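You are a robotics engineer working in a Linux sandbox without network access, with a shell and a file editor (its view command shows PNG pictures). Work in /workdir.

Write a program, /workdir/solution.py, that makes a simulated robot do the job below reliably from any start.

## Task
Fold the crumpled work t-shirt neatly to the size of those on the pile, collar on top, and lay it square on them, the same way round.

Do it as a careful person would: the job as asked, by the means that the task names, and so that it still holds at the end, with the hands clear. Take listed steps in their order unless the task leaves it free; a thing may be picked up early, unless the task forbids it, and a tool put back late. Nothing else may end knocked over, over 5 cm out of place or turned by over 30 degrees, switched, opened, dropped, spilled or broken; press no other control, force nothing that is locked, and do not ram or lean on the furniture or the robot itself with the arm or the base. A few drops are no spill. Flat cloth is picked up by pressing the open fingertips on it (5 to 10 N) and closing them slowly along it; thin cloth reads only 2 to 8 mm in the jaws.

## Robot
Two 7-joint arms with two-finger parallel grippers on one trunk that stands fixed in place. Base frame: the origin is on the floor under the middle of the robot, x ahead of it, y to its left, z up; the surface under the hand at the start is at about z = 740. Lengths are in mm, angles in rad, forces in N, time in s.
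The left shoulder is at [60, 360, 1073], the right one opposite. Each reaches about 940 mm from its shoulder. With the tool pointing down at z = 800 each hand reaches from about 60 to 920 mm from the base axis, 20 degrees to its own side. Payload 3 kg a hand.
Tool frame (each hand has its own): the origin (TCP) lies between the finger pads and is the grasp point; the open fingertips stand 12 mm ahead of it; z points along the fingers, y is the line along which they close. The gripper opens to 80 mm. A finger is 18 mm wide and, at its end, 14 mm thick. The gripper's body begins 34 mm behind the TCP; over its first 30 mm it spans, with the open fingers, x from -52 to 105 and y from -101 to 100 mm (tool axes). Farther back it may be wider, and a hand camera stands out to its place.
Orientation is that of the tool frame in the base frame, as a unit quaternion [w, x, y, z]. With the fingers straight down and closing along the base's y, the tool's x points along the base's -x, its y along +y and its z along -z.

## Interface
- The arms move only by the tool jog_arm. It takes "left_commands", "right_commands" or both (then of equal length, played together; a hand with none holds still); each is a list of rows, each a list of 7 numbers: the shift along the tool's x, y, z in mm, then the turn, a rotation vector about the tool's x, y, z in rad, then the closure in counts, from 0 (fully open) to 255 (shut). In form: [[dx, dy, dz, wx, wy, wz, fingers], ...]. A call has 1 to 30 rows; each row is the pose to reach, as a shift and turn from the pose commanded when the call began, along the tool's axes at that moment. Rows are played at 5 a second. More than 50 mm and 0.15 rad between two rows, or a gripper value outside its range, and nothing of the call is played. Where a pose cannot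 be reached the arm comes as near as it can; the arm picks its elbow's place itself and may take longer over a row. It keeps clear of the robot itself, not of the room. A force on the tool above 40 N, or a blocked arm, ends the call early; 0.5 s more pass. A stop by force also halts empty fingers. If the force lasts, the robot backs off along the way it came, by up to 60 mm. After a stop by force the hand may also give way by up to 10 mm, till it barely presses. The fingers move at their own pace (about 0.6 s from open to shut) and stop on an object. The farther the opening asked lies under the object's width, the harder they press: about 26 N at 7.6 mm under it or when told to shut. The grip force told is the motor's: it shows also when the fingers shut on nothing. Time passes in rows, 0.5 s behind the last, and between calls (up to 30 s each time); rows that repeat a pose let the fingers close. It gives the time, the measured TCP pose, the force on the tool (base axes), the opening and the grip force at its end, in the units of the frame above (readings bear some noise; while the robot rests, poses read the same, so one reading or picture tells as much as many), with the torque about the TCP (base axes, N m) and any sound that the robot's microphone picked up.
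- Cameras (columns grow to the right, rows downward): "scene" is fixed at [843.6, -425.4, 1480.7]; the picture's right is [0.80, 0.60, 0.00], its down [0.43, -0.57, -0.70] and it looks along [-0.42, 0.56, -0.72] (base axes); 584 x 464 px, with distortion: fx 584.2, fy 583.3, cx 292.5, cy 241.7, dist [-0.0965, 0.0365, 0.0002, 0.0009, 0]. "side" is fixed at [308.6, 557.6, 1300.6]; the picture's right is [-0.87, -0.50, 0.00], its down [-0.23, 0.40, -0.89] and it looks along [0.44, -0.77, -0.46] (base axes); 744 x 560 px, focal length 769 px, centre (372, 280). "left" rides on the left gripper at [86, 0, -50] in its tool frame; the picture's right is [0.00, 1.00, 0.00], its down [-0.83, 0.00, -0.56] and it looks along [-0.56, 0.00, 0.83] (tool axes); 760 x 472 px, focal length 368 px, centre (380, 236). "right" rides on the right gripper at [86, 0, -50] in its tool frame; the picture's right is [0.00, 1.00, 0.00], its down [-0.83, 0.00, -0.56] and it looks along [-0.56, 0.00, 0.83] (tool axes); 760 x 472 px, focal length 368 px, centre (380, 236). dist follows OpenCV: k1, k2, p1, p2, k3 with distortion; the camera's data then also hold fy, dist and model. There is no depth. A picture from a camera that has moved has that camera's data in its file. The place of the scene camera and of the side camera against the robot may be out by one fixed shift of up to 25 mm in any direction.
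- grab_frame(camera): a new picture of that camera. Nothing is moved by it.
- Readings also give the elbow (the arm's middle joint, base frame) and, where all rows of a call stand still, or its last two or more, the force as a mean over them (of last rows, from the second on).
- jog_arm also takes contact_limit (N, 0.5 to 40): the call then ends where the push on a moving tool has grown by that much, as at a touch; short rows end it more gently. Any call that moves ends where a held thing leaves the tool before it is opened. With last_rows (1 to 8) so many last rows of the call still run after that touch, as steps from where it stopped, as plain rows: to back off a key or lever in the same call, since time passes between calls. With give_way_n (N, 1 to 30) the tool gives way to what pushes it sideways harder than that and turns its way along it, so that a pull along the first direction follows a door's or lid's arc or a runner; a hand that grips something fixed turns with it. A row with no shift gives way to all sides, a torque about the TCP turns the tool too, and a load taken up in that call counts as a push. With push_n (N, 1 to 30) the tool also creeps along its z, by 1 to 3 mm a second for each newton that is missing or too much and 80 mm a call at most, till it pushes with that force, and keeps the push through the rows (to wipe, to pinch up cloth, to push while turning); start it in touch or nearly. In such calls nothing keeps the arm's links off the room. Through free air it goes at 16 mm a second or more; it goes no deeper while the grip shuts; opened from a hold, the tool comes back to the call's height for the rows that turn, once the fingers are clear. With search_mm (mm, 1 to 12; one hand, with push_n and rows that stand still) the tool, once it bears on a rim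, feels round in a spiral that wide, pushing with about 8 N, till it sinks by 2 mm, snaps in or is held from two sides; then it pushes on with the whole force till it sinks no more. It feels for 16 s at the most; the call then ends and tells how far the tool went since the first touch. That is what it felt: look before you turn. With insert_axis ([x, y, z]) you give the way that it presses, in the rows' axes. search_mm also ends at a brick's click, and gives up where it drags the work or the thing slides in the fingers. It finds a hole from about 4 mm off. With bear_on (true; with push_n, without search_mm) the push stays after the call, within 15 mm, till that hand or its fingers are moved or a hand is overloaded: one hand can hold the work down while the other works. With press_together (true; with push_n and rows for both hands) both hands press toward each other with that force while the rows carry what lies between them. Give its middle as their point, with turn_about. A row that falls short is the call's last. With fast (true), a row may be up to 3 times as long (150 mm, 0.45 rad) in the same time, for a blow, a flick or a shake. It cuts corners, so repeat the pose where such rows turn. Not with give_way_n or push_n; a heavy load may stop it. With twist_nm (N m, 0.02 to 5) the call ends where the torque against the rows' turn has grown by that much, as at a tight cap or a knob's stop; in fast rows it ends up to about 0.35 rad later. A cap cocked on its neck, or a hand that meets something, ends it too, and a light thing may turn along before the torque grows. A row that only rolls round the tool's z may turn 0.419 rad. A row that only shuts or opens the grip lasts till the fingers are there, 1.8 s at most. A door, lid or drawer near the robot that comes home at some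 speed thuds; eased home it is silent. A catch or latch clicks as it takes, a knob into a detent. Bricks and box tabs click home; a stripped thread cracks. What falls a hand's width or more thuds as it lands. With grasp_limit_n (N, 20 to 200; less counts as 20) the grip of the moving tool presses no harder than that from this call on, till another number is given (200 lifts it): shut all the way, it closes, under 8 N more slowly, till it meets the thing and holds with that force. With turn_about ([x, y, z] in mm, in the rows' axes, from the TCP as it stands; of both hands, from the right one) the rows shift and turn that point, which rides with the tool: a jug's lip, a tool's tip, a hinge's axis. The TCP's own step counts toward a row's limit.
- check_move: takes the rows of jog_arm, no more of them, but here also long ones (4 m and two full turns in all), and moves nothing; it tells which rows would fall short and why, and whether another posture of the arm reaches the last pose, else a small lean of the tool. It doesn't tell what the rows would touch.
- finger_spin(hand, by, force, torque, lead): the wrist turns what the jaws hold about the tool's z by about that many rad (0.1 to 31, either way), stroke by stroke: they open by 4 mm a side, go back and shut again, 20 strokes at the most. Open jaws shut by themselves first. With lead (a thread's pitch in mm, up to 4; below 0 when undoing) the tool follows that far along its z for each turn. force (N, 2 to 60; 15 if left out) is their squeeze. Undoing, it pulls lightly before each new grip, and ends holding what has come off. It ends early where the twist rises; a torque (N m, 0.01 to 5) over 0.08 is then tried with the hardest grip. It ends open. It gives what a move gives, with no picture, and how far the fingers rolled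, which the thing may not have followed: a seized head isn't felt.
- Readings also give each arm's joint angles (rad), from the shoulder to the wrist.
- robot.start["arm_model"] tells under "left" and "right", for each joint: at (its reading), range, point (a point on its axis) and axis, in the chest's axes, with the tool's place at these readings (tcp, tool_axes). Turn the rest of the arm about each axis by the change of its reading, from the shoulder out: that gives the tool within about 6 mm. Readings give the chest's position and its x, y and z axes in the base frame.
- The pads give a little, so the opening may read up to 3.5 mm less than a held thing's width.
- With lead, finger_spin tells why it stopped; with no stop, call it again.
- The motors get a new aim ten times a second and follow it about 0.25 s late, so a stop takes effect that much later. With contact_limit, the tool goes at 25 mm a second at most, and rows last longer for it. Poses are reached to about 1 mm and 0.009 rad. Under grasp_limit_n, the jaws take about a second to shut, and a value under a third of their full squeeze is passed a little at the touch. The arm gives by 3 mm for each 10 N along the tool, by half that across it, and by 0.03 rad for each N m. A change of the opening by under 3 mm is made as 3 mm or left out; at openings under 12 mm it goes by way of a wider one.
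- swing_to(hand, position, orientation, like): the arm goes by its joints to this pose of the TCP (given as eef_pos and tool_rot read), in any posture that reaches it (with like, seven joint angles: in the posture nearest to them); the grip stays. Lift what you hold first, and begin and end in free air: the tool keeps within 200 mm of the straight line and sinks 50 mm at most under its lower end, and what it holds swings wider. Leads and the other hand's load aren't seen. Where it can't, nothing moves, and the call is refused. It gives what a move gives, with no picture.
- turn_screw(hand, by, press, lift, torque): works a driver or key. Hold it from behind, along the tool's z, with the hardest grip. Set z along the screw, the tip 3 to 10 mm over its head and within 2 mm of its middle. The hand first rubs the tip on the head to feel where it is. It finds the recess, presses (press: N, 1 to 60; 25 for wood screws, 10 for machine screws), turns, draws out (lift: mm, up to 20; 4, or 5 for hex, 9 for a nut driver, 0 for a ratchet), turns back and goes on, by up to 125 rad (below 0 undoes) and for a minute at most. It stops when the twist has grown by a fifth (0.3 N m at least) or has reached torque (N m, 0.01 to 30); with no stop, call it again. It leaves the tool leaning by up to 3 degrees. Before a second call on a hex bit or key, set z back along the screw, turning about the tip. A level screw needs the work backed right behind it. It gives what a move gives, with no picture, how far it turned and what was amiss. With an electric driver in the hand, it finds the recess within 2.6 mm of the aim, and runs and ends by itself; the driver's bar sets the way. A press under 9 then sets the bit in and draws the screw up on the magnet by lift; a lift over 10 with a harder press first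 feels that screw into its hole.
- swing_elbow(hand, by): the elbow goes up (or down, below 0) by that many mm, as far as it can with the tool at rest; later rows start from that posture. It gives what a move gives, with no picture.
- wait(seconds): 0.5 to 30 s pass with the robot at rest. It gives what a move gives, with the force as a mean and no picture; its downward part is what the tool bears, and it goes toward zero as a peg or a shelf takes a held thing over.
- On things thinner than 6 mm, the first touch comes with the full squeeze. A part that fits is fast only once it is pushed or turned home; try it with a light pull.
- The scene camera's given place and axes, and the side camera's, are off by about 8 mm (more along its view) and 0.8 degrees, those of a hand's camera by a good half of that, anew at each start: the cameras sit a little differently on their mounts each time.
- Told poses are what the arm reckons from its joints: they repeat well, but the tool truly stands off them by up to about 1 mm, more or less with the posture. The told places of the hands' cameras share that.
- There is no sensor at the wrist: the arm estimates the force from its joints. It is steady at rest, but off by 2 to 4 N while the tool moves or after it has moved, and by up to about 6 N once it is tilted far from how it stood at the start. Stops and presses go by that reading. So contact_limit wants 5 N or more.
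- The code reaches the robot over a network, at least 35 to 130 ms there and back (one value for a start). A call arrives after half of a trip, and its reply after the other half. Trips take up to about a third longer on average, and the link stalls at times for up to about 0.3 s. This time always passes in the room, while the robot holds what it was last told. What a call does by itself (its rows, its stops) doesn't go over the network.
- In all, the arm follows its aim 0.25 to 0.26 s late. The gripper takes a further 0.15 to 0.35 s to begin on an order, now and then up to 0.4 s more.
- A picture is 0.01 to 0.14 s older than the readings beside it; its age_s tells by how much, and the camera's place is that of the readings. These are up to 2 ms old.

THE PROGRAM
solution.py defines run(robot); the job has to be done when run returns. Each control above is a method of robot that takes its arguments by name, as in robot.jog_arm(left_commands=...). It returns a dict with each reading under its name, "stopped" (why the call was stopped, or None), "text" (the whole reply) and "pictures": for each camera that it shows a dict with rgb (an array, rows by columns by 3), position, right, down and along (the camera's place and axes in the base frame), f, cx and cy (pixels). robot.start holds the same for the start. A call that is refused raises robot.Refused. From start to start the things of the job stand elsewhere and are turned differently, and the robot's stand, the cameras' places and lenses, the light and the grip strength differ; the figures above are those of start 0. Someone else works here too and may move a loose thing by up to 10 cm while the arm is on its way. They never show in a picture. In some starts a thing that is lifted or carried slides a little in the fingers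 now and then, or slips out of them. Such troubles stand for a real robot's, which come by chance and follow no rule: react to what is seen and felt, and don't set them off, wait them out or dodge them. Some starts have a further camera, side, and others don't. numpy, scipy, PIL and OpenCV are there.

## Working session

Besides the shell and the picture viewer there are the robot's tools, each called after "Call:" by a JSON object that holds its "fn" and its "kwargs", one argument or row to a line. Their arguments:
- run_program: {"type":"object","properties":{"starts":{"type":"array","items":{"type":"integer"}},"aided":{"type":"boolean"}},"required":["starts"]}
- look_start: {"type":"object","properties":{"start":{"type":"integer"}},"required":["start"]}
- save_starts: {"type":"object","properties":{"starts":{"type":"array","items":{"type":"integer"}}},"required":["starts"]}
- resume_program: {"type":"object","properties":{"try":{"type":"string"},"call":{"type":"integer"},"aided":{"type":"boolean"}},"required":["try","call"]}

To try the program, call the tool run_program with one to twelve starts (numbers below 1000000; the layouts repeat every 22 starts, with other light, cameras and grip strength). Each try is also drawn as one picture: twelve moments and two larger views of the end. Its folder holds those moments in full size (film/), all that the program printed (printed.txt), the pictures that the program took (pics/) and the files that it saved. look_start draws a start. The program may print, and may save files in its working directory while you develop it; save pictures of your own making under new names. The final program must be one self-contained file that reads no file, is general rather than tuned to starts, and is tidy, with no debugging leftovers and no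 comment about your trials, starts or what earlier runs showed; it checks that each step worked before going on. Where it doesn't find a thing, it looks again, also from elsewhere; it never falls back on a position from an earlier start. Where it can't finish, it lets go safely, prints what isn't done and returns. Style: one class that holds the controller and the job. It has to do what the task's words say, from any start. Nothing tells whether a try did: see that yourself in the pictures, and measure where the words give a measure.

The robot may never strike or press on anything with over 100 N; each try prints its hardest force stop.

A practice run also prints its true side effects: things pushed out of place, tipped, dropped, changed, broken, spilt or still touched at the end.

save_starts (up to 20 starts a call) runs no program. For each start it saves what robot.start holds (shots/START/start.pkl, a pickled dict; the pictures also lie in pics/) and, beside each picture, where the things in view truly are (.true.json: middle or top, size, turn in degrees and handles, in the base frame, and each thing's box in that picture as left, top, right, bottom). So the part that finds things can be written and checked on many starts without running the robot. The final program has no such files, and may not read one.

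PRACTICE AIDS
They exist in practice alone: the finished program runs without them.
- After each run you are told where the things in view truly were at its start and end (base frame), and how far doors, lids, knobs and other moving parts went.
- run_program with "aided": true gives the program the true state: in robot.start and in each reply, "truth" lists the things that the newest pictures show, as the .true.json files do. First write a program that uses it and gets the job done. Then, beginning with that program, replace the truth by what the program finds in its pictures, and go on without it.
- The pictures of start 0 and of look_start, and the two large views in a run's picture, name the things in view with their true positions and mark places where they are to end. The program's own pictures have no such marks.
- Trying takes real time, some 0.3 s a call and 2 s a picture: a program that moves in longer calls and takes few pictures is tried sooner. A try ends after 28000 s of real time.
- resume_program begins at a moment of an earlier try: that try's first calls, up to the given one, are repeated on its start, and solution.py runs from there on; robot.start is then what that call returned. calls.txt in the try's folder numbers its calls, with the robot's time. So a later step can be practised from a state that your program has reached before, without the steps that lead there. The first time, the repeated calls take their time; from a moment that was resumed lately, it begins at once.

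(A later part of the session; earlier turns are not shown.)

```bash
        if best[1] is None:
            return False
        self.note('push', best)
        hand, yaw, lean, start, direction, length = best[1]

        def at(along, height):
            return np.append(start + along * direction, BENCH + height) - FINGERTIP * self.fingers(lean), yaw, lean

        self.park(OTHER[hand])
        self.swing(hand, *at(-28, 150))
        self.move(**{hand: [at(-28, 60), at(-28, 17)]})
        self.move(12, **{hand: [at(length, 17)]})
        self.pile = (self.pile[0] + length * direction, *self.pile[1:])
        self.move(**{hand: [at(length - 28, 17), at(length - 28, 150)]})
        return True

    def slide_pile(self, goal, tolerance):
        """Push the pile by its sides, with the open fingertips, to a goal; returns how far off it is."""
        for _ in range(7):
            if np.linalg.norm(goal - self.pile[0]) < tolerance or not self.push_once(goal):
                break
            self.find_pile()
        return np.linalg.norm(goal - self.pile[0])

    def fetch_pile(self, package):
        """Slide the pile to where both hands reach it, clear of the folded shirt."""
        self.find_pile()
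        centre, yaw, half_length, half_width = self.pile
        if self.home is None:
            self.home = centre
        room = half_width + half_length * abs(self.unit(yaw)[1]) + 95
        goal = np.array([min(centre[0], np.clip(self.edge + 190, 640, 690)), package[0][1] - package[2] - room])
        if self.slide_pile(goal, 25) > 60:
            raise RuntimeError('the pile did not slide within reach of both hands')

    def lay_on_pile(self, package):
        """Lift the folded shirt by its bottom fold, turn it and draw it onto the pile, print up."""
        centre, turned, half_length, half_width = package
        up, across = self.unit(turned), self.unit(turned - 90)
        inset = 8 + np.clip(FOLDED_LENGTH - 10 - 2 * half_length, 0, 25)
        middle = centre - (half_length - inset) * up
        offset = {LEFT: half_width - 22, RIGHT: max(22 - half_width, self.edge + 14 - middle[0])}
        self.pinch({LEFT: (middle + offset[LEFT] * across, up, [turned - 269]),
                    RIGHT: (middle + offset[RIGHT] * across, up, [turned - 75])}, 56., BENCH + 8)

        def both(*points):
            return {hand: [(np.append(spot + offset[hand] * self.unit(angle), z), yaw + share * angle, lean)
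                           for spot, z, angle, *leans in points for lean in [leans[hand == RIGHT]]]
                    for hand, yaw, share in ((LEFT, -179, 1), (RIGHT, 15, .83))}

        goal, yaw = self.pile[:2]
        forward, angle, high = self.unit(yaw), turned - 90, PILE_TOP + FOLDED_LENGTH + 50
        self.carry(30, **both((middle + 8 * up, BENCH + 60, angle, UPRIGHT, (14, 5)),
                              (middle + 50 * up, BENCH + 160, angle, UPRIGHT, (10, 17)),
                              (middle + 130 * up, BENCH + 310, angle + 10, UPRIGHT, (9, 23)),
                              (middle + 150 * up, high, angle + 25, UPRIGHT, (10, 17))))
        far, near = goal + (FOLDED_LENGTH / 2 + 10) * forward, goal - (FOLDED_LENGTH / 2 - 9) * forward
        self.carry(35, **both((np.array([600, 150]), high, 60, UPRIGHT, (5, 9)),
                              (np.array([650, goal[1]]), high, 90 + yaw, (10, -5), (10, 0)),
                              (far, high, 90 + yaw, (35, -10), (35, 0))))
        self.set_grips(HANDS, [SHUT] * 5)
        self.carry(25, **both((far, PILE_TOP + FOLDED_LENGTH - 10, 90 + yaw, (35, -10), (35, 0)),
                              (near + 40 * forward, PILE_TOP + 60, 90 + yaw, UPRIGHT, UPRIGHT),
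                              (near, PILE_TOP + 35, 90 + yaw, UPRIGHT, UPRIGHT)))
        self.loaded = True
        self.let_go(*HANDS)

    # ---------------------------------------------------------------- the job

    def put_down(self):
        """After a mishap: lower whatever is still held onto the bench, and free the hands."""
        holding = [h for h in HANDS if self.grip[h] == SHUT and self.width(h) > .7 and self.position(h)[2] > 830]
        x, middle = self.edge + 170, self.hem + 330
        spots = {h: [x, middle + SIDE[h] * 170 * (len(holding) - 1)] for h in holding}
        empty = [h for h in HANDS if h not in holding]
        for step in (lambda: empty and self.let_go(*empty),
                     lambda: len(holding) == 1 and self.park(empty[0]),
                     lambda: holding and self.move(**{h: [([*spots[h], self.position(h)[2]],),
                                                          ([*spots[h], 860], None, UPRIGHT)] for h in holding}),
                     lambda: holding and self.let_go(*holding)):
            try:
                step()
            except RuntimeError:
                continue

    def spread(self):
        self.untangle()
        self.lay_diagonal()
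        self.take_side()

    def fold(self):
        shirt, neck, shoulder, sleeve, hem = self.turn_face_down()
        self.fold_sleeve(shoulder, sleeve)
        self.fold_far_side(shirt, neck, shoulder, hem)
        self.fold_hem()

    def stack(self):
        self.fetch_pile(self.measure_package())
        self.lay_on_pile(self.measure_package())
        self.find_pile()
        self.slide_pile(self.home, 15)

    def run(self):
        self.survey()
        for _ in range(4):
            try:
                self.spread()
                self.fold()
                break
            except RuntimeError as trouble:
                self.note('TROUBLE', trouble)
                self.put_down()
        self.stack()


def run(robot):
    ShirtFolder(robot).run()
E
python3 - <<'E'
s=open('/workdir/dev/hook.py').read()
s=s.replace("""        import sys
        try: super()""","""        import sys
        if s.state['clock']>s.limit: raise TimeoutError('dev limit')
        try: super()""").replace("class Dev(ShirtFolder):","class Dev(ShirtFolder):\n    limit=420")
s=s.replace("""t['top_z'])
""","""t['top_z'],'box',t['corners'] if t['lies_open']<.5 else '')
            elif 'folded' in t['name'] and s.home is not None: s.note('  P',{k:v for k,v in t.items() if k not in('name','box')})
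""")
s=s.replace("('move','carry','set_grips')","('move','carry','set_grips','close_on_cloth','tension')")
open('/workdir/dev/hook.py','w').write(s)
s=open('/workdir/dev/mock.py').read()
s=s.replace("not SF.reaches(h,q,Q)","not s.ok(h,q,Q)").replace("    def set(s,h,p,R):","""    def ok(s,h,q,Q):
        z=Q[:,2]; a=q-210*z-G['SHOULDER'][h]; al=a@z; return np.hypot(al,np.linalg.norm(a-al*z)-88)<712
    def set(s,h,p,R):""")
s=s.replace("                s.set(h,q,Q);","""                r6=np.vstack([np.zeros(6),rows[:,:6]]); assert np.linalg.norm(np.diff(r6[:,:3],axis=0),axis=1).max()<=50
                RR=Ro.from_rotvec(r6[:,3:]); assert (RR[:-1].inv()*RR[1:]).magnitude().max()<=.15
                s.set(h,q,Q);""")
s=s.replace("else: p=make(n)","""else:
                    p=make(n)
                    if key=='measure_package': p['rgb']=p['rgb'].copy(); p['rgb'][:,:190]=p['rgb'][200,560]""")
s=s.replace("shifted('runs/011_start1/pics/049_right.png',0,70,1330+min(D,40))","shifted('runs/044_start4/pics/050_left.png')").replace("D+10,90))","D+10,90+D/2))")
open('/workdir/dev/mock.py','w').write(s)
E
dev/mk.sh; for d in 0 92; do python3 dev/mock.py $d; grep -v '^[0-9]*   \. ' tmp/log.txt | grep -v pull | cut -c1-200 | head -40; grep short tmp/log.txt | cut -c1-200; done
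```

```text
built
EXC 223 RuntimeError('the pile did not slide within reach of both hands')
5 pile [[809 -524] -2 180 140]
5 edge 538 near 500 hem -179
10 neck [6 None]
10 heap 1 [606 272]
29 tail right [512 80] [513 93]
54 tail left [610 168] [605 155]
87 neck [0.82 [[834 389] [710 482]]]
87 shoulder 100 [868 294]
128 neck [0.7 [[666 460] [516 456]]]
128 marks [591 458] 1.62 [790 401] [951 274] [848 -193] area 261344
128 white 5916
160 neck [4.9 [[652 478] [496 460]]]
160 marks [577 469] 6.5 [778 425] [937 312] [814 -194] area 263404
160 white 0
160 flat [-137 -137 -139 -137 -131] [297 327 253 259 245] [360 -157] [236 -663]
182 far fold 440 716 {left:[772 412] right:[800 -178]} [[683 431 769] [596 -197 769]]
194 strip -190 482 [[444 692] [440 712] [442 722] [438 720] [442 716] [446 702]]
203 hem fold {left:[678 -173] right:[552 -167]} 133 {left:285 right:279} 160 [27 42]
218 package [[576 296] 90 200 142] fill 0.91
223 pile [[810 -523] -1.5 180 140]
Traceback (most recent call last):
  File "<string>", line 834, in run
  File "<string>", line 838, in plan
  File "<string>", line 795, in run
  File "<string>", line 780, in stack
  File "<string>", line 716, in fetch_pile
RuntimeError: the pile did not slide within reach of both hands
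46   . hang_and_trail l:[400 540 1150] F[0, 0, 0] w80 r:[628 211 1540] F[0, 0, 0] w3  right short in 1 rows
47   . hang_and_trail l:[400 540 1150] F[0, 0, 0] w80 r:[628 211 1540] F[0, 0, 0] w3  right short in 3 rows
EXC 222 RuntimeError('the pile did not slide within reach of both hands')
5 pile [[809 -524] -2 180 140]
5 edge 538 near 500 hem -179
10 neck [6 None]
10 heap 1 [698 272]
29 tail right [604 80] [605 93]
54 tail left [702 168] [697 155]
87 neck [0.82 [[834 389] [710 482]]]
87 shoulder 100 [868 294]
128 neck [0.7 [[686 460] [536 456]]]
128 marks [611 458] 1.62 [810 401] [971 274] [868 -193] area 261344
128 white 5916
160 neck [4.9 [[744 478] [588 460]]]
160 marks [669 469] 6.5 [870 425] [1029 312] [906 -194] area 263368
160 white 0
160 flat [-137 -137 -139 -137 -131] [297 327 253 259 245] [360 -157] [236 -663]
182 far fold 532 808 {left:[864 412] right:[892 -178]} [[775 431 769] [688 -197 769]]
194 strip -144 528 [[536 784] [532 804] [534 814] [530 812] [534 808] [538 794]]
203 hem fold {left:[770 -127] right:[562 -111]} 179 {left:257 right:238} 215 [30 46]
217 package [[668 296] 90 200 142] fill 0.91
222 pile [[810 -523] -1.5 180 140]
Traceback (most recent call last):
  File "<string>", line 834, in run
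  File "<string>", line 838, in plan
  File "<string>", line 795, in run
  File "<string>", line 780, in stack
  File "<string>", line 716, in fetch_pile
RuntimeError: the pile did not slide within reach of both hands
46   . hang_and_trail l:[400 540 1150] F[0, 0, 0] w80 r:[628 211 1540] F[0, 0, 0] w3  right short in 1 rows
47   . hang_and_trail l:[400 540 1150] F[0, 0, 0] w80 r:[628 211 1540] F[0, 0, 0] w3  right short in 3 rows
```

```bash
cd /workdir && ls && ls dev && wc -l dev/main.py && sed -n 1,420p dev/main.py
```

```text
dev
pics
runs
shots
solution.py
start0
tmp
base.py
col.py
e1.py
e10.py
e11.py
e12.py
e13.py
e14.py
e15.py
e16.py
e17.py
e18.py
e19.py
e2.py
e20.py
e21.py
e22.py
e23.py
e24.py
e25.py
e26.py
e27.py
e28.py
e29.py
e3.py
e30.py
e31.py
e32.py
e33.py
e4.py
e5.py
e6.py
e7.py
e8.py
e9.py
hook.py
kin.py
last.sh
main.py
mk.sh
mock.py
mont.py
ortho.py
ov.py
rv.py
sv.py
t1.py
t2.py
t3.py
top.sh
799 dev/main.py
"""Fold a crumpled t-shirt and lay it on the pile, with two arms and their hand cameras.

The shirt is untangled by hanging it from one hand after the other, laid face down across the
bench, folded at both sides and at the hem, and turned over onto the pile. Only one arm reaches
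the pile, so the pile is slid between the arms for that step and slid back afterwards.

Lengths are in mm and angles in degrees, in the base frame. A hand's pose is its point, its yaw
and its lean: the angle of the fingers from straight down, as a vector that points their way.
"""
import cv2
import numpy as np
from scipy import ndimage
from scipy.spatial.transform import Rotation

LEFT, RIGHT = 'left', 'right'
HANDS = (LEFT, RIGHT)
OTHER = {LEFT: RIGHT, RIGHT: LEFT}
SIDE = {LEFT: 1, RIGHT: -1}
OPEN, SHUT = 0, 255
UPRIGHT = (0., 0.)
DOWN = np.diag([-1., 1., -1.])

# Arm geometry.
SHOULDER = {LEFT: np.array([60., 360., 1073.]), RIGHT: np.array([60., -360., 1073.])}
TOOL_LENGTH, WRIST_OFFSET, ARM_LENGTH, FINGERTIP = 210., 88., 706., 12.

# Heights of the bench and of the top of the pile.
BENCH, PILE_TOP = 740., 779.

# Plan view of the bench: its corner, the size of a cell and the number of cells.
MAP_CORNER, CELL, MAP_SHAPE = np.array([250., -950.]), 2., (450, 850)

# The flat shirt: its length, its neck opening, and distances from its middle line.
SHIRT_LENGTH, NECK_WIDTH, NECK_DEPTH = 660., 150., 20.
SIDE_SEAM, SLEEVE_TIP = 235., 352.

# The folded shirt.
HALF_WIDTH, FOLDED_LENGTH = 138., 359.


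class ShirtFolder:
    """The controller and the job. A step that does not work raises RuntimeError."""

    def __init__(self, robot):
        self.robot = robot
        self.state = robot.start
        self.grip = {h: round(SHUT * (1 - min(self.width(h), 80) / 80)) for h in HANDS}
        self.edge = None        # x of the bench's front edge
        self.near = None        # x planned for the shirt's near fold
        self.hem = None         # y planned for the shirt's hem
        self.pile = None        # the pile as last seen: centre, yaw, half length, half width
        self.home = None        # where the pile belongs, while it is elsewhere
        self.loaded = False     # whether the shirt lies on the pile

    def note(self, *words):
        pass

    # ---------------------------------------------------------------- geometry

    @staticmethod
    def unit(angle):
        return np.array([np.cos(np.radians(angle)), np.sin(np.radians(angle))])

    @staticmethod
    def heading(vector):
        return np.degrees(np.arctan2(vector[1], vector[0]))

    @staticmethod
    def tool(yaw, lean):
        tilt = Rotation.from_rotvec(np.radians([lean[1], -lean[0], 0]))
        return (tilt * Rotation.from_euler('z', yaw, degrees=True)).as_matrix() @ DOWN

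    @staticmethod
    def fingers(lean):
        """The way the fingers point."""
        tilt = np.radians(np.linalg.norm(lean))
        return np.append(np.radians(lean) * np.sinc(tilt / np.pi), -np.cos(tilt))

    def reaches(self, hand, point, lean):
        axis = self.fingers(lean)
        arm = point - TOOL_LENGTH * axis - SHOULDER[hand]
        along = arm @ axis
        return np.hypot(along, np.linalg.norm(arm - along * axis) - WRIST_OFFSET) <= ARM_LENGTH

    def reaching_lean(self, hand, point, lean):
        """The lean, bent away from the shoulder as far as the reach to a point needs."""
        outmost = 80 * self.unit(self.heading(point - SHOULDER[hand]))
        for share in np.linspace(0, 1, 81):
            bent = (1 - share) * np.asarray(lean) + share * outmost
            if self.reaches(hand, point, bent):
                break
        return bent

    def pinch_attitude(self, hand, spot, yaws):
        """A yaw and a lean with which both fingertips reach a spot on the bench, or None."""
        for yaw in yaws:
            camera_down = self.unit(yaw) @ (spot - SHOULDER[hand][:2]) > 0
            for tilt in np.arange(5, 21 if camera_down else 36, 2.5):
                lean = tilt * self.unit(yaw if camera_down else yaw + 180)
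                if self.reaches(hand, np.append(spot, BENCH) - FINGERTIP * self.fingers(lean), lean):
                    return yaw, lean
        return None

    # ---------------------------------------------------------------- motion

    def position(self, hand):
        return np.array(self.state[hand + '_eef_pos'], float)

    def rotation(self, hand):
        w, x, y, z = self.state[hand + '_tool_rot']
        return Rotation.from_quat([x, y, z, w]).as_matrix()

    def attitude(self, hand):
        """The measured yaw, within the wrist's range, and the lean."""
        rotation = self.rotation(hand)
        lean = np.degrees(np.arccos(np.clip(-rotation[2, 2], -1, 1))) * self.unit(self.heading(rotation[:, 2]))
        yaw = self.heading((DOWN @ self.tool(0, lean).T @ rotation @ DOWN)[:, 0])
        lowest = -180 - SIDE[hand] * 60
        return (yaw - lowest) % 360 + lowest, lean

    def width(self, hand):
        return self.state[hand + '_grip_width']

    def jog(self, **arguments):
        try:
            self.state = self.robot.jog_arm(**arguments)
        except self.robot.Refused as refusal:
            raise RuntimeError(f'a move was refused: {refusal}') from refusal
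        if self.state['stopped']:
            raise RuntimeError(f"a move was stopped: {self.state['stopped']}")

    def rows(self, paths, step):
        """For each hand, the points and rotations of the rows that lead through its waypoints."""
        now = {h: np.hstack([self.position(h), *self.attitude(h)]) for h in paths}
        rows = [{h: (self.position(h), self.rotation(h)) for h in paths}]

        def add(start, goal, low, high, depth=0):
            row = {}
            for hand in paths:
                pose = start[hand] + high * (goal[hand] - start[hand])
                row[hand] = pose[:3], self.tool(pose[3], self.reaching_lean(hand, pose[:3], pose[4:]))
            turn = max(Rotation.from_matrix(rows[-1][h][1].T @ row[h][1]).magnitude() for h in paths)
            if turn > .14 and depth < 4:
                add(start, goal, low, (low + high) / 2, depth + 1)
                add(start, goal, (low + high) / 2, high, depth + 1)
            else:
                rows.append(row)

        for waypoints in zip(*paths.values()):
            goal = {h: np.hstack([old if new is None else new
                                  for old, new in zip(np.split(now[h], [3, 4]), (*waypoint, None, None))])
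                    for h, waypoint in zip(paths, waypoints)}
            count = max(np.ceil(max(np.linalg.norm((goal[h] - now[h])[:3]) / step,
                                    np.linalg.norm((goal[h] - now[h])[3:]) / 7.5, 1)) for h in paths)
            for k in np.arange(count):
                add(now, goal, k / count, (k + 1) / count)
            now = goal
        return rows[1:]

    def move(self, step=45., **paths):
        """Take the hands together through waypoints (point, yaw, lean); what is left out is kept."""
        rows = self.rows(paths, step)
        for first in range(0, len(rows), 30):
            part, commands = rows[first:first + 30], {}
            for hand in paths:
                start, turned = self.position(hand), self.rotation(hand)
                commands[hand + '_commands'] = [
                    [*(turned.T @ (row[hand][0] - start)).tolist(),
                     *Rotation.from_matrix(turned.T @ row[hand][1]).as_rotvec().tolist(), self.grip[hand]]
                    for row in part]
            self.jog(**commands)
            for hand in paths:
                if np.linalg.norm(self.position(hand) - part[-1][hand][0]) > 25:
                    raise RuntimeError(f'the {hand} hand did not reach {part[-1][hand][0].round()}')

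    def shift(self, hand, *offset):
        return self.position(hand) + offset

    def set_grips(self, hands, closures, **options):
        self.grip.update({h: int(closures[-1]) for h in hands})
        self.jog(**{h + '_commands': [[0, 0, 0, 0, 0, 0, int(c)] for c in closures] for h in hands}, **options)

    def swing(self, hand, point, yaw, lean=UPRIGHT):
        """Bring an empty hand through free air to a pose, in an easy posture."""
        point = np.array(point, float)
        lean = self.reaching_lean(hand, point, lean)
        bearing = np.radians(self.heading(point - SHOULDER[hand]))
        x, y, z, w = Rotation.from_matrix(self.tool(yaw, lean)).as_quat().tolist()
        posture = [-SIDE[hand] * bearing, .5, 0, 2, 0, .9, -SIDE[hand] * (bearing - np.radians(yaw))]
        try:
            self.state = self.robot.swing_to(hand=hand, position=point.tolist(), orientation=[w, x, y, z],
                                             like=[float(q) for q in posture])
        except self.robot.Refused:
            self.note('swing refused', hand, point, yaw, lean)
            self.move(**{hand: [(point, yaw, lean)]})
        if self.state['stopped']:
            raise RuntimeError(f"a swing was stopped: {self.state['stopped']}")

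    def park(self, hand):
        place = np.array([400., SIDE[hand] * 540., 1150.])
        if np.linalg.norm(self.position(hand) - place) > 20:
            self.swing(hand, place, -SIDE[hand] * 45)

    def close_on_cloth(self, hands, closure):
        """Press the open fingertips on the cloth and shut them along it."""
        self.set_grips(hands, [closure] * 4, push_n=7)
        for _ in range(3):
            try:
                return self.set_grips(hands, [(closure + SHUT) // 2, SHUT, SHUT, SHUT], push_n=7)
            except RuntimeError:
                closure = SHUT
        self.set_grips(hands, [SHUT] * 3)

    def pinch(self, targets, opening=40., height=BENCH + 2):
        """Pinch up cloth. For each hand, targets has a spot, the way further into the cloth from
        there, and the yaws to choose from. A hand that misses tries again further in."""
        closure, hands, spots = round(SHUT * (1 - opening / 80)), list(targets), {}
        for attempt in range(3):
            paths = {}
            for hand in hands:
                spot, inward, yaws = targets[hand]
                spots[hand] = spot + 9 * attempt * np.asarray(inward) / np.linalg.norm(inward)
                attitude = self.pinch_attitude(hand, spots[hand], yaws)
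                if attitude is None:
                    raise RuntimeError(f'the {hand} hand cannot reach the cloth at {spot.round()}')
                point = np.append(spots[hand], height) - FINGERTIP * self.fingers(attitude[1])
                paths[hand] = [(point + [0, 0, rise], *attitude) for rise in (120, 70, 35, 15, 6)]
                self.grip[hand] = closure
            for hand in hands if attempt == 0 else ():
                self.swing(hand, *paths[hand][0])
            self.move(**{h: paths[h][2 if attempt else 1:] for h in hands})
            self.close_on_cloth(hands, closure)
            hands = [h for h in hands if self.width(h) < 1.2]
            if not hands:
                return spots
            self.note('missed', hands)
            self.set_grips(hands, [closure] * 2)
            self.move(**{h: [(self.shift(h, 0, 0, 30),)] for h in hands})
        raise RuntimeError(f'the {hands[0]} hand did not catch the cloth')

    def carry(self, step=45., **paths):
        self.move(step, **paths)
        for hand in paths:
            if self.width(hand) < .7:
                raise RuntimeError(f'the cloth slipped from the {hand} hand')

    def let_go(self, *hands):
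        """Open a little, so as not to spread the cloth, and rise clear of it."""
        self.set_grips(hands, [145] * 3)
        self.move(**{h: [(self.shift(h, 0, 0, 90),)] for h in hands})
        self.set_grips(hands, [OPEN])

    def tension(self):
        self.set_grips(HANDS, [SHUT] * 3)
        return (self.state['right_ft_force'][1] - self.state['left_ft_force'][1]) / 2

    def stretch(self, most, step):
        """Widen the slack cloth between the hands until it pulls; returns the span."""
        slack = self.tension()
        while (span := self.position(LEFT)[1] - self.position(RIGHT)[1]) < most:
            self.carry(12, left=[(self.shift(LEFT, 0, step, 0),)])
            pull = self.tension() - slack
            self.note('pull', span + step, pull)
            if pull > 2.5:
                return span + step
        return span

    @staticmethod
    def arc(start, end, rise, yaw, lean, count=6):
        """Waypoints of a low arc that folds cloth over towards the robot."""
        angles = np.pi * np.arange(1, count + 1) / count
        return [(np.append(start + t * (end - start), BENCH + 29 + rise * np.sin(angle)), yaw,
                 (1 - t) * lean + t * np.array([-20., 0.]))
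                for angle, t in zip(angles, (1 - np.cos(angles)) / 2)]

    # ---------------------------------------------------------------- vision

    def picture(self, hand):
        return self.robot.grab_frame(camera=hand)['pictures'][hand]

    def look(self, hand, x, y, z=1330.):
        """A picture of the bench from above, with the other hand out of the way."""
        self.park(OTHER[hand])
        self.swing(hand, [x, y, z], 0, (-12., 0.))
        return self.picture(hand)

    @staticmethod
    def cells():
        return MAP_CORNER + CELL * np.stack(np.indices(MAP_SHAPE), -1)

    def classify(self, picture, height):
        """Plan views at a height of where a picture shows cloth, the bench, and white print."""
        rays = np.dstack([self.cells(), np.full(MAP_SHAPE, height)]) - np.asarray(picture['position'])
        depth = np.maximum(rays @ picture['along'], 1.)
        column = picture['f'] * (rays @ picture['right']) / depth + picture['cx'] - .5
        row = picture['f'] * (rays @ picture['down']) / depth + picture['cy'] - .5
        smooth = cv2.GaussianBlur(np.asarray(picture['rgb'], np.float32), (0, 0), .8)
        rgb = cv2.remap(smooth, column.astype(np.float32), row.astype(np.float32), cv2.INTER_LINEAR)
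        light = rgb.sum(2) + 1
        red, green, blue = np.moveaxis(rgb, 2, 0) / light
        bench = (green - blue > .03) & (red < .28) & (light > 25)
        if bench.sum() < 2000:
            raise RuntimeError('the bench is not in view')
        bluish = (blue - green > .1 - np.median((green - blue)[bench])) & (blue - red > .08) & (light > 60)
        plastic = ndimage.binary_opening(bluish & (red < .15) & (blue - green > .18), iterations=2)
        cloth = bluish & ~ndimage.binary_dilation(plastic, iterations=12)
        cloth = ndimage.binary_opening(ndimage.binary_closing(cloth))
        filled = ndimage.binary_fill_holes(cloth)
        white = filled & ~cloth & (light > (np.median(light[cloth]) if cloth.any() else 0))
        return filled, bench, white

    @staticmethod
    def area(mask):
        return mask.sum() * CELL ** 2

    @staticmethod
    def parts(mask):
        """The connected parts of a plan view that could be a garment, the largest first."""
        labels, count = ndimage.label(mask)
        areas = np.bincount(labels.ravel(), minlength=count + 1)[1:] * CELL ** 2
        return [labels == k + 1 for k in np.argsort(-areas) if areas[k] > 8000]

    @staticmethod
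    def outline(mask):
        contours, _ = cv2.findContours(mask.astype(np.uint8), cv2.RETR_EXTERNAL, cv2.CHAIN_APPROX_NONE)
        points = MAP_CORNER + CELL * max(contours, key=len)[:, 0, ::-1]
        return ndimage.gaussian_filter1d(points, 1.2, axis=0, mode='wrap')

    @staticmethod
    def farthest(points, direction):
        if not len(points):
            raise RuntimeError('the shirt has not the shape that was expected')
        return points[np.argmax(points @ np.asarray(direction, float))]

    def inside(self, mask, point, radius):
        """The middle of the cloth that lies within a radius of a point on its outline."""
        cells = self.cells()[mask]
        return cells[np.linalg.norm(cells - point, axis=1) < radius].mean(0)

    def extent(self, mask, axis, at, half=12.):
        """Where a plan view begins and ends along an axis, in a band at a place on the other axis."""
        first, last = np.round((np.array([at - half, at + half]) - MAP_CORNER[1 - axis]) / CELL).astype(int)
        band = np.moveaxis(mask, axis, 0)[:, first:last + 1]
        band = band[:, band.any(0)]
        if not band.size:
            raise RuntimeError('the shirt has not the shape that was expected')
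        ends = np.median(np.argmax(band, 0)), len(band) - 1 - np.median(np.argmax(band[::-1], 0))
        return MAP_CORNER[axis] + CELL * np.array(ends)

    def neck(self, mask, facing, within):
        """The two collar tips, the farther first, of a neck opening that faces about a heading."""
        points = self.outline(mask)
        hull = np.sort(cv2.convexHull(points.astype(np.float32), returnPoints=False)[:, 0])
        best = 6., None
        for first, last in zip(hull, np.append(hull[1:], hull[0] + len(points))):
            pocket = points[np.arange(first, last + 1) % len(points)]
            chord = np.linalg.norm(pocket[-1] - pocket[0])
            if chord < 100:
                continue
            along = (pocket[-1] - pocket[0]) / chord
            outward = np.array([along[1], -along[0]])
            outward *= np.sign(outward @ (pocket[0] - points.mean(0)))
            share = (pocket - pocket[0]) @ along / chord
            misfit = (pocket[0] - pocket) @ outward - 4 * NECK_DEPTH * share * (1 - share)
            score = abs(chord - NECK_WIDTH) / 12 + np.sqrt(np.mean(misfit ** 2)) / 1.8
            if score < best[0] and outward @ self.unit(facing) > self.unit(within)[0]:
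                best = score, sorted(pocket[[0, -1]], key=lambda tip: -tip[0])
        self.note('neck', best)
        return best[1]

    def on_shoulder(self, points, tips, distance):
        """The point of the outline at a distance from the far collar tip, away from the neck."""
        away = (tips[0] - tips[1]) / np.linalg.norm(tips[0] - tips[1])
        ring = points[np.abs(np.linalg.norm(points - tips[0], axis=1) - distance) < 2.5]
        return self.farthest(ring[(ring - tips[0]) @ away > .5 * distance], [-away[1], away[0]])

    def rectangle(self, mask, along=0.):
        """Centre, yaw, half length and half width of a folded garment that lies about along a heading."""
        points = self.outline(mask)

        def box(yaw):
            axes = np.array([self.unit(yaw), self.unit(yaw + 90)])
            local = points @ axes.T
            low, high = local.min(0), local.max(0)
            gap = np.minimum(local - low, high - local).min(1)
            return np.minimum(gap, 25).mean(), (low + high) / 2 @ axes, yaw, *((high - low) / 2)

        return min((box(yaw) for yaw in along + np.arange(-40, 40.1, .5)), key=lambda fit: fit[0])[1:]

    def footprint(self, margin):
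        centre, yaw, half_length, half_width = self.pile
        cells = self.cells() - centre
        return ((np.abs(cells @ self.unit(yaw)) < half_length + margin)
                & (np.abs(cells @ self.unit(yaw + 90)) < half_width + margin))

    def see_pile(self, picture):
        """The rectangle of the folded stack with a print on top, if the picture shows one."""
        cloth, _, white = self.classify(picture, PILE_TOP + 8 * self.loaded)
        found = []
        for part in self.parts(cloth):
            fit = self.rectangle(part)
            if (150 < fit[2] < 225 and 115 < fit[3] < 180 and self.area(part) > 3 * fit[2] * fit[3]
                    and self.area(white & part) > 400):
                found.append(fit)
        return min(found, key=lambda fit: fit[0][1]) if found else None

    def find_pile(self):
        """Look for the pile where it was last seen, then along the bench."""
        places = [(560., -450.), (540., -150.), (600., -650.)]
        if self.pile is not None:
            places.insert(0, (np.clip(self.pile[0][0] - 110, 500, 680), min(self.pile[0][1], -50)))
        for x, y in places:
            picture = self.look(RIGHT, x, y, 1270.)
            fit = self.see_pile(picture)
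            if fit is not None:
                self.pile = fit
                self.note('pile', fit)
                return picture
        raise RuntimeError('the pile was not found')
```

```bash
cd /workdir && sed -n '421,900p' dev/main.py
```

```text
    def see_shirt(self, picture, height=BENCH + 5):
        """Plan views of the shirt and of its print, or None."""
        cloth, _, white = self.classify(picture, height)
        pile = self.footprint(25)
        parts = [part for part in self.parts(cloth) if (part & pile).sum() < .6 * part.sum()]
        parts = self.parts(parts[0] & ~pile) if parts else []
        return (parts[0], white & parts[0]) if parts else None

    def find_shirt(self, height=BENCH + 5):
        """Look down on the shirt, from elsewhere too if it does not show."""
        for hand, x, y in ((LEFT, 560., 240.), (RIGHT, 540., -100.), (LEFT, 480., 450.)):
            seen = self.see_shirt(self.look(hand, x, y), height)
            if seen is not None:
                return seen
        raise RuntimeError('the shirt was not found')

    def survey(self):
        """Find the pile and the bench's edge, and choose where the shirt is folded."""
        cloth, bench, _ = self.classify(self.find_pile(), BENCH)
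        centre, yaw, half_length, half_width = self.pile
        self.edge = self.extent(ndimage.binary_opening(cloth | bench, iterations=4), 0, centre[1] + 150, 150)[0]
        self.near = float(np.clip(self.edge - 5, 440, max(480, self.edge - 38)))
        pile_side = centre[1] + half_width + half_length * abs(self.unit(yaw)[1])
        left_limit = SHOULDER[LEFT][1] - np.sqrt(860 ** 2 - (self.near + 230 - SHOULDER[LEFT][0]) ** 2)
        self.hem = max(-200., pile_side + 70, left_limit)
        self.note('edge', self.edge, 'near', self.near, 'hem', self.hem)

    # ---------------------------------------------------------------- untangling

    def hang_and_trail(self, hand, x, end_y):
        """Let the shirt hang from a hand and trail it over the bench, its lowest point last."""
        side = SIDE[hand]
        yaw, top_y = -side * 90, end_y - side * 430
        self.carry(**{hand: [(self.shift(hand, 0, 0, 200), yaw),
                             ([x, (self.position(hand)[1] + top_y) / 2, 1300], yaw, (40, 0)),
                             ([x, top_y, 1540], yaw, (60, -side * 25))]})
        self.set_grips([hand], [SHUT] * 3)
        self.carry(35, **{hand: [([x, end_y - side * 130, 1340], yaw, (45, 0)), ([x, end_y, 1250], yaw, (30, 0))]})

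    def take_tail(self, hand, x, y):
        """Pinch the end of the shirt that trails on the bench towards this hand's side."""
        side = SIDE[hand]
        for further in (0, 120):
            self.swing(hand, [x - 20, y + side * further, 1020], -side * 90, (0, side * 20))
            seen = self.see_shirt(self.picture(hand))
            if seen is not None:
                tip = self.farthest(self.outline(seen[0]), [0, side])
                if side * (tip[1] - self.position(hand)[1]) < 170:
                    spot = self.inside(seen[0], tip, 25)
                    self.note('tail', hand, tip, spot)
                    return self.pinch({hand: (spot, spot - tip, [-side * 90])}, 36.)
        raise RuntimeError('the lowest point of the shirt was not found')

    def untangle(self):
        """From the collar's end of a heap to a hem corner in the right hand and a sleeve in the left."""
        shirt, _ = self.find_shirt(BENCH + 12)
        points = self.outline(shirt)
        tips = self.neck(shirt, 0, 180)
        end = -1 if tips is not None and np.mean(tips, 0)[1] < points[:, 1].mean() - 50 else 1
        points = points[(points[:, 0] > self.edge + 15) & (np.linalg.norm(points - SHOULDER[LEFT][:2], axis=1) < 830)]
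        tip = self.farthest(points, [0, end])
        spot = self.inside(shirt, tip, 50)
        self.note('heap', end, spot)
        self.pinch({LEFT: (spot, spot - tip, [-90, -180])}, 50., BENCH + 6)
        x = max(570., self.edge + 90)
        self.hang_and_trail(LEFT, x, 400.)
        self.take_tail(RIGHT, x, 40.)
        self.carry(right=[(self.shift(RIGHT, 0, 0, 120),)])
        self.set_grips([LEFT], [OPEN] * 3)
        self.park(LEFT)
        self.hang_and_trail(RIGHT, x, self.hem - 40)
        self.take_tail(LEFT, x, self.hem + 350)

    def lay_diagonal(self):
        """Stretch the shirt between the hands and lay it out; the right hand keeps its corner."""
        self.carry(left=[(self.shift(LEFT, 0, 0, 150),), ([640, self.hem + 610, 1280], -90, (30, 0))],
                   right=[(None,), ([640, self.hem, 1280], 90, (30, 0))])
        y = {RIGHT: self.hem, LEFT: self.hem + self.stretch(730, 30)}
        near = float(np.clip(self.edge - 20, 440, 510))
        for step, *points in ((45, (900, 1270, 60)), (35, (910, 1200, 55), (near + 70, 830, 0), (near, 775, 0))):
            self.carry(step, **{h: [([x, y[h], z], None, (tilt, 0)) for x, z, tilt in points] for h in HANDS})
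        self.let_go(LEFT)

    def take_side(self):
        """Take the shoulder on the side of the held hem corner, and lay the shirt out by both."""
        self.swing(LEFT, [560, self.hem + 480, 1280], 0, (-10, 0))
        seen = self.see_shirt(self.picture(LEFT))
        tips = seen and self.neck(seen[0], 50, 40)
        if tips is None:
            raise RuntimeError('the collar does not show on the spread shirt')
        points = self.outline(seen[0])
        for distance in (100, 70, 40):
            point = self.on_shoulder(points, tips, distance)
            spot = self.inside(seen[0], point, 28)
            if self.pinch_attitude(LEFT, spot, [0]):
                break
        self.note('shoulder', distance, spot)
        self.pinch({LEFT: (spot, spot - point, [0, -180])})
        self.lift_by_side(560)
        self.lay_by_side(self.stretch(635, 20), 70 + .9 * distance, min(self.near + HALF_WIDTH, 600))

    # ---------------------------------------------------------------- folding

    def lift_by_side(self, span):
        """Hang the shirt from a shoulder in the left hand and a hem corner in the right."""
        y = {RIGHT: self.hem + 18, LEFT: self.hem + 18 + span}
        self.carry(**{h: [(self.shift(h, -10, 0, 100),), ([620, y[h], 1150], None, (20, 0)),
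                          ([640, y[h], 1370 + 15 * (h == RIGHT)], None, (30, 0))] for h in HANDS})

    def lay_by_side(self, span, shoulder, middle):
        """Draw the hanging shirt flat towards the robot, its middle line to an x, and fold the held
        side back onto it. The left hand holds it as far from its middle line as shoulder says."""
        y = {RIGHT: self.hem + 18, LEFT: self.hem + 18 + span}
        turn = {LEFT: middle - shoulder + 24, RIGHT: middle - SIDE_SEAM + 28}
        self.carry(35, **{h: [([x, y[h], z + 15 * (h == RIGHT)], None, (tilt, 0))
                              for x, z, tilt in ((880, 1370, 65), (940, 1290, 70))] for h in HANDS})
        self.carry(35, **{h: [([min(940, middle + 300), y[h], 1190], None, (50, 0)),
                              ([turn[h] + 150, y[h], 860], None, UPRIGHT),
                              ([turn[h], y[h], BENCH + 35],)] for h in HANDS})
        back = {h: max(2 * (self.near + 4 - turn[h]), 40) for h in HANDS}
        self.carry(20, **{h: [([turn[h] + share * back[h], y[h], BENCH + 33 + rise * back[h]], None, (tilt, 0))
                              for share, rise, tilt in ((.1, .23, 0), (.47, .36, 0), (.85, .19, -15), (1, 0, -15))]
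                          for h in HANDS})
        self.let_go(*HANDS)

    def landmarks(self, shirt):
        """The middle of the neck, and the shoulder, sleeve tip and hem corner on the far side."""
        tips = self.neck(shirt, 90, 30)
        if tips is None:
            raise RuntimeError('the collar does not show on the flat shirt')
        points = self.outline(shirt)
        across = (tips[0] - tips[1]) / np.linalg.norm(tips[0] - tips[1])
        down = np.array([across[1], -across[0]])
        neck = tips[0] - NECK_WIDTH / 2 * across
        shoulder = self.on_shoulder(points, tips, 138)
        hem = self.farthest(points, across + 1.2 * down)
        sleeve = self.farthest(points[(points - neck) @ down < 330], across - .25 * down)
        self.note('marks', neck, self.heading(across), shoulder, sleeve, hem, 'area', self.area(shirt))
        if not (540 < np.linalg.norm(hem - shoulder) < 680 and (hem - neck) @ across > 40):
            raise RuntimeError('the shirt does not lie flat')
        return neck, shoulder, sleeve, hem

    def lies_ready(self, shirt, neck, shoulder, sleeve, hem):
        """Whether the shirt lies smooth and straight, with its near side folded to the right width."""
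        near, far = np.transpose([self.extent(shirt, 0, neck[1] - v) for v in (100, 220, 340, 460, 580)]) - neck[0]
        self.note('flat', near, far, sleeve - neck, hem - neck)
        return (115 < -near[:3].min() < 162 and np.ptp(near[:3]) < 22 and near[3:].min() > near[:3].min() - 12
                and np.abs(far[2:] - SIDE_SEAM).max() < 40 and abs(neck[1] - hem[1] - SHIRT_LENGTH) < 40)

    def take_far_side(self, shoulder, hem):
        return self.pinch({LEFT: (shoulder + [-6, -13], [-.4, -1], [0, -180]),
                           RIGHT: (hem + [-14, 16], [-.4, 1], [0, 180])})

    def turn_face_down(self):
        """Turn the shirt over by its far side until it lies ready, with the print underneath."""
        for turns in range(6):
            shirt, white = self.find_shirt()
            marks = self.landmarks(shirt)
            face_up = self.area(white) > 600
            self.note('white', self.area(white))
            if turns and not face_up and self.lies_ready(shirt, *marks):
                return shirt, *marks
            spots = self.take_far_side(marks[1], marks[3])
            span = np.linalg.norm(spots[LEFT] - spots[RIGHT]) + 25
            self.lift_by_side(span)
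            self.lay_by_side(span, 195, min(self.near + HALF_WIDTH, np.inf if face_up else 600))
        raise RuntimeError('the shirt does not come to lie smooth and face down')

    def fold_sleeve(self, shoulder, sleeve):
        """Lay the far sleeve in over the back, so that the side fold will close over it."""
        if sleeve[0] - shoulder[0] < 60:
            return
        tip, root = sleeve + [-24, -4], shoulder + [0, -14]
        for share in np.arange(0, .61, .05):
            spot = tip + share * (root - tip)
            if self.pinch_attitude(LEFT, spot, [0, -180]):
                break
        spot = self.pinch({LEFT: (spot, [-1, -.3], [0, -180])})[LEFT]
        end = np.array([shoulder[0] - 30, spot[1] - 38])
        self.carry(30, left=self.arc(spot, end, .4 * (spot[0] - end[0]), *self.attitude(LEFT)))
        self.let_go(LEFT)

    def fold_far_side(self, shirt, neck, shoulder, hem):
        """Fold the far side in. The hem's end goes a little further, as the cloth between lags."""
        near = self.extent(shirt, 0, neck[1] - 220, 100)[0]
        far = neck[0] + HALF_WIDTH + .4 * (HALF_WIDTH - (neck[0] - near))
        spots, paths = self.take_far_side(shoulder, hem), {}
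        for hand, middle in ((LEFT, far + 12), (RIGHT, far - 18)):
            start = spots[hand] + [0, SIDE[hand] * 16]
            end = np.array([2 * middle - start[0], start[1] + SIDE[hand] * 3])
            paths[hand] = [(np.append(start, BENCH + 30),),
                           *self.arc(start, end, .4 * (start[0] - end[0]), *self.attitude(hand))]
        self.note('far fold', near, far, spots, [path[-1][0] for path in paths.values()])
        self.carry(25, **paths)
        self.let_go(*HANDS)

    def fold_hem(self):
        """Bring the hem up to the shoulders."""
        shirt, _ = self.find_shirt(BENCH + 10)
        bottom, top = np.percentile(self.outline(shirt)[:, 1], [0, 100])
        self.note('strip', bottom, top, [self.extent(shirt, 0, top - v) for v in (60, 120, 220, 340, 460, 580)])
        if abs(top - bottom - SHIRT_LENGTH) > 70:
            raise RuntimeError('the shirt did not fold into a strip')
        near, far = self.extent(shirt, 0, bottom + 55)
        x = {LEFT: far - 20, RIGHT: max(near + 20, self.edge + 14)}
        spots = {h: np.array([x[h], self.extent(shirt, 1, x[h])[0] + 15]) for h in HANDS}
        spots = self.pinch({LEFT: (spots[LEFT], [-.3, 1], [-180, -200, -213]), RIGHT: (spots[RIGHT], [.3, 1], [10])},
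                           50., BENCH + 5)
        fold = top - FOLDED_LENGTH + 10
        flap = {h: fold - spots[h][1] for h in HANDS}
        for height in np.arange(50, 260, 5):
            run = {h: np.sqrt(flap[h] ** 2 - (height - 50) ** 2) for h in HANDS}
            point = np.array([spots[RIGHT][0], fold + run[RIGHT], BENCH + height])
            lean = self.reaching_lean(RIGHT, point, UPRIGHT)
            if np.linalg.norm(lean) < min(25 + .55 * (height - 50), 62):
                break
        self.note('hem fold', spots, fold, run, height, lean)
        paths = {}
        for hand, yaw in ((LEFT, -180), (RIGHT, 40)):
            (x, start), end = spots[hand], fold + run[hand]
            paths[hand] = [([x, start + 10, BENCH + 60],), ([x, start + 90, BENCH + 110],),
                           ([x, fold, BENCH + max(115, height)], None, UPRIGHT),
                           ([x, end - 70, BENCH + max(100, height)], yaw), ([x, end, BENCH + height],)]
        self.carry(30, **paths)
        self.let_go(*HANDS)

    def measure_package(self):
        shirt, _ = self.find_shirt(BENCH + 15)
        fit = self.rectangle(shirt, 90)
        self.note('package', fit, 'fill', self.area(shirt) / (4 * fit[2] * fit[3]))
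        return fit

    # ---------------------------------------------------------------- the pile

    def strokes(self, wanted):
        """Ways to push the pile about along a vector: hand, yaw, lean, start, direction and a cost."""
        centre, yaw, half_length, half_width = self.pile
        for turn, depth in ((90, half_width), (-90, half_width), (0, half_length), (180, half_length)):
            normal, across = self.unit(yaw + turn), self.unit(yaw + turn + 90)
            if wanted @ normal < 10:
                continue
            tilts = (20, 10) if self.loaded else (0, -10) if turn == 90 else (0,)
            for slant in np.clip(wanted @ across / (wanted @ normal), -.45, .45) * np.array([1, .7, .4, 0]):
                direction = (normal + slant * across) / np.hypot(1, slant)
                for aside in (0, 12, 25):
                    start = centre - (depth + 9) * normal + (aside * np.sign(slant) - depth * slant) * across
                    for hand in HANDS:
                        for rank, tilt in enumerate(tilts):
                            yield (hand, yaw - SIDE[hand] * 90 * (turn % 180 != 0), tilt * normal, start, direction,
                                   aside / 8 + 6 * rank + 3 * (hand == LEFT))

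    def push_once(self, goal):
        """Make the stroke that brings the pile nearest to a goal. False if none would help."""
        wanted, best = goal - self.pile[0], (8., None)
        for hand, yaw, lean, start, direction, cost in self.strokes(wanted):
            lengths = np.arange(-30, min(wanted @ direction, 330) + 1, 5)
            fine = [self.reaches(hand, np.append(start + s * direction, BENCH + 29), lean) for s in lengths]
            if len(fine) > 7 and all(fine[:8]):
                length = lengths[np.argmin(fine + [False]) - 1]
                gain = np.linalg.norm(wanted) - np.linalg.norm(wanted - length * direction) - cost
                if gain > best[0]:
                    best = gain, (hand, yaw, lean, start, direction, length)
        if best[1] is None:
            return False
        self.note('push', best)
        hand, yaw, lean, start, direction, length = best[1]

        def at(along, height):
            return np.append(start + along * direction, BENCH + height) - FINGERTIP * self.fingers(lean), yaw, lean

        self.park(OTHER[hand])
        self.swing(hand, *at(-28, 150))
        self.move(**{hand: [at(-28, 60), at(-28, 17)]})
        self.move(12, **{hand: [at(length, 17)]})
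        self.pile = (self.pile[0] + length * direction, *self.pile[1:])
        self.move(**{hand: [at(length - 28, 17), at(length - 28, 150)]})
        return True

    def slide_pile(self, goal, tolerance):
        """Push the pile by its sides, with the open fingertips, to a goal; returns how far off it is."""
        for _ in range(7):
            if np.linalg.norm(goal - self.pile[0]) < tolerance or not self.push_once(goal):
                break
            self.find_pile()
        return np.linalg.norm(goal - self.pile[0])

    def fetch_pile(self, package):
        """Slide the pile to where both hands reach it, clear of the folded shirt."""
        self.find_pile()
        centre, yaw, half_length, half_width = self.pile
        if self.home is None:
            self.home = centre
        room = half_width + half_length * abs(self.unit(yaw)[1]) + 95
        goal = np.array([min(centre[0], np.clip(self.edge + 190, 640, 690)), package[0][1] - package[2] - room])
        if self.slide_pile(goal, 25) > 60:
            raise RuntimeError('the pile did not slide within reach of both hands')

    def lay_on_pile(self, package):
        """Lift the folded shirt by its bottom fold, turn it and draw it onto the pile, print up."""
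        centre, turned, half_length, half_width = package
        up, across = self.unit(turned), self.unit(turned - 90)
        inset = 8 + np.clip(FOLDED_LENGTH - 10 - 2 * half_length, 0, 25)
        middle = centre - (half_length - inset) * up
        offset = {LEFT: half_width - 22, RIGHT: max(22 - half_width, self.edge + 14 - middle[0])}
        self.pinch({LEFT: (middle + offset[LEFT] * across, up, [turned - 269]),
                    RIGHT: (middle + offset[RIGHT] * across, up, [turned - 75])}, 56., BENCH + 8)

        def both(*points):
            return {hand: [(np.append(spot + offset[hand] * self.unit(angle), z), yaw + share * angle, lean)
                           for spot, z, angle, *leans in points for lean in [leans[hand == RIGHT]]]
                    for hand, yaw, share in ((LEFT, -179, 1), (RIGHT, 15, .83))}

        goal, yaw = self.pile[:2]
        forward, angle, high = self.unit(yaw), turned - 90, PILE_TOP + FOLDED_LENGTH + 50
        self.carry(30, **both((middle + 8 * up, BENCH + 60, angle, UPRIGHT, (14, 5)),
                              (middle + 50 * up, BENCH + 160, angle, UPRIGHT, (10, 17)),
                              (middle + 130 * up, BENCH + 310, angle + 10, UPRIGHT, (9, 23)),
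                              (middle + 150 * up, high, angle + 25, UPRIGHT, (10, 17))))
        far, near = goal + (FOLDED_LENGTH / 2 + 10) * forward, goal - (FOLDED_LENGTH / 2 - 9) * forward
        self.carry(35, **both((np.array([600, 150]), high, 60, UPRIGHT, (5, 9)),
                              (np.array([650, goal[1]]), high, 90 + yaw, (10, -5), (10, 0)),
                              (far, high, 90 + yaw, (35, -10), (35, 0))))
        self.set_grips(HANDS, [SHUT] * 5)
        self.carry(25, **both((far, PILE_TOP + FOLDED_LENGTH - 10, 90 + yaw, (35, -10), (35, 0)),
                              (near + 40 * forward, PILE_TOP + 60, 90 + yaw, UPRIGHT, UPRIGHT),
                              (near, PILE_TOP + 35, 90 + yaw, UPRIGHT, UPRIGHT)))
        self.loaded = True
        self.let_go(*HANDS)

    # ---------------------------------------------------------------- the job

    def put_down(self):
        """After a mishap: lower whatever is still held onto the bench, and free the hands."""
        holding = [h for h in HANDS if self.grip[h] == SHUT and self.width(h) > .7 and self.position(h)[2] > 830]
        x, middle = self.edge + 170, self.hem + 330
        spots = {h: [x, middle + SIDE[h] * 170 * (len(holding) - 1)] for h in holding}
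        empty = [h for h in HANDS if h not in holding]
        for step in (lambda: empty and self.let_go(*empty),
                     lambda: len(holding) == 1 and self.park(empty[0]),
                     lambda: holding and self.move(**{h: [([*spots[h], self.position(h)[2]],),
                                                          ([*spots[h], 860], None, UPRIGHT)] for h in holding}),
                     lambda: holding and self.let_go(*holding)):
            try:
                step()
            except RuntimeError:
                continue

    def spread(self):
        self.untangle()
        self.lay_diagonal()
        self.take_side()

    def fold(self):
        shirt, neck, shoulder, sleeve, hem = self.turn_face_down()
        self.fold_sleeve(shoulder, sleeve)
        self.fold_far_side(shirt, neck, shoulder, hem)
        self.fold_hem()

    def stack(self):
        self.fetch_pile(self.measure_package())
        self.lay_on_pile(self.measure_package())
        self.find_pile()
        self.slide_pile(self.home, 15)

    def run(self):
        self.survey()
        for _ in range(4):
            try:
                self.spread()
                self.fold()
                break
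            except RuntimeError as trouble:
                self.note('TROUBLE', trouble)
                self.put_down()
        self.stack()


def run(robot):
    ShirtFolder(robot).run()
```

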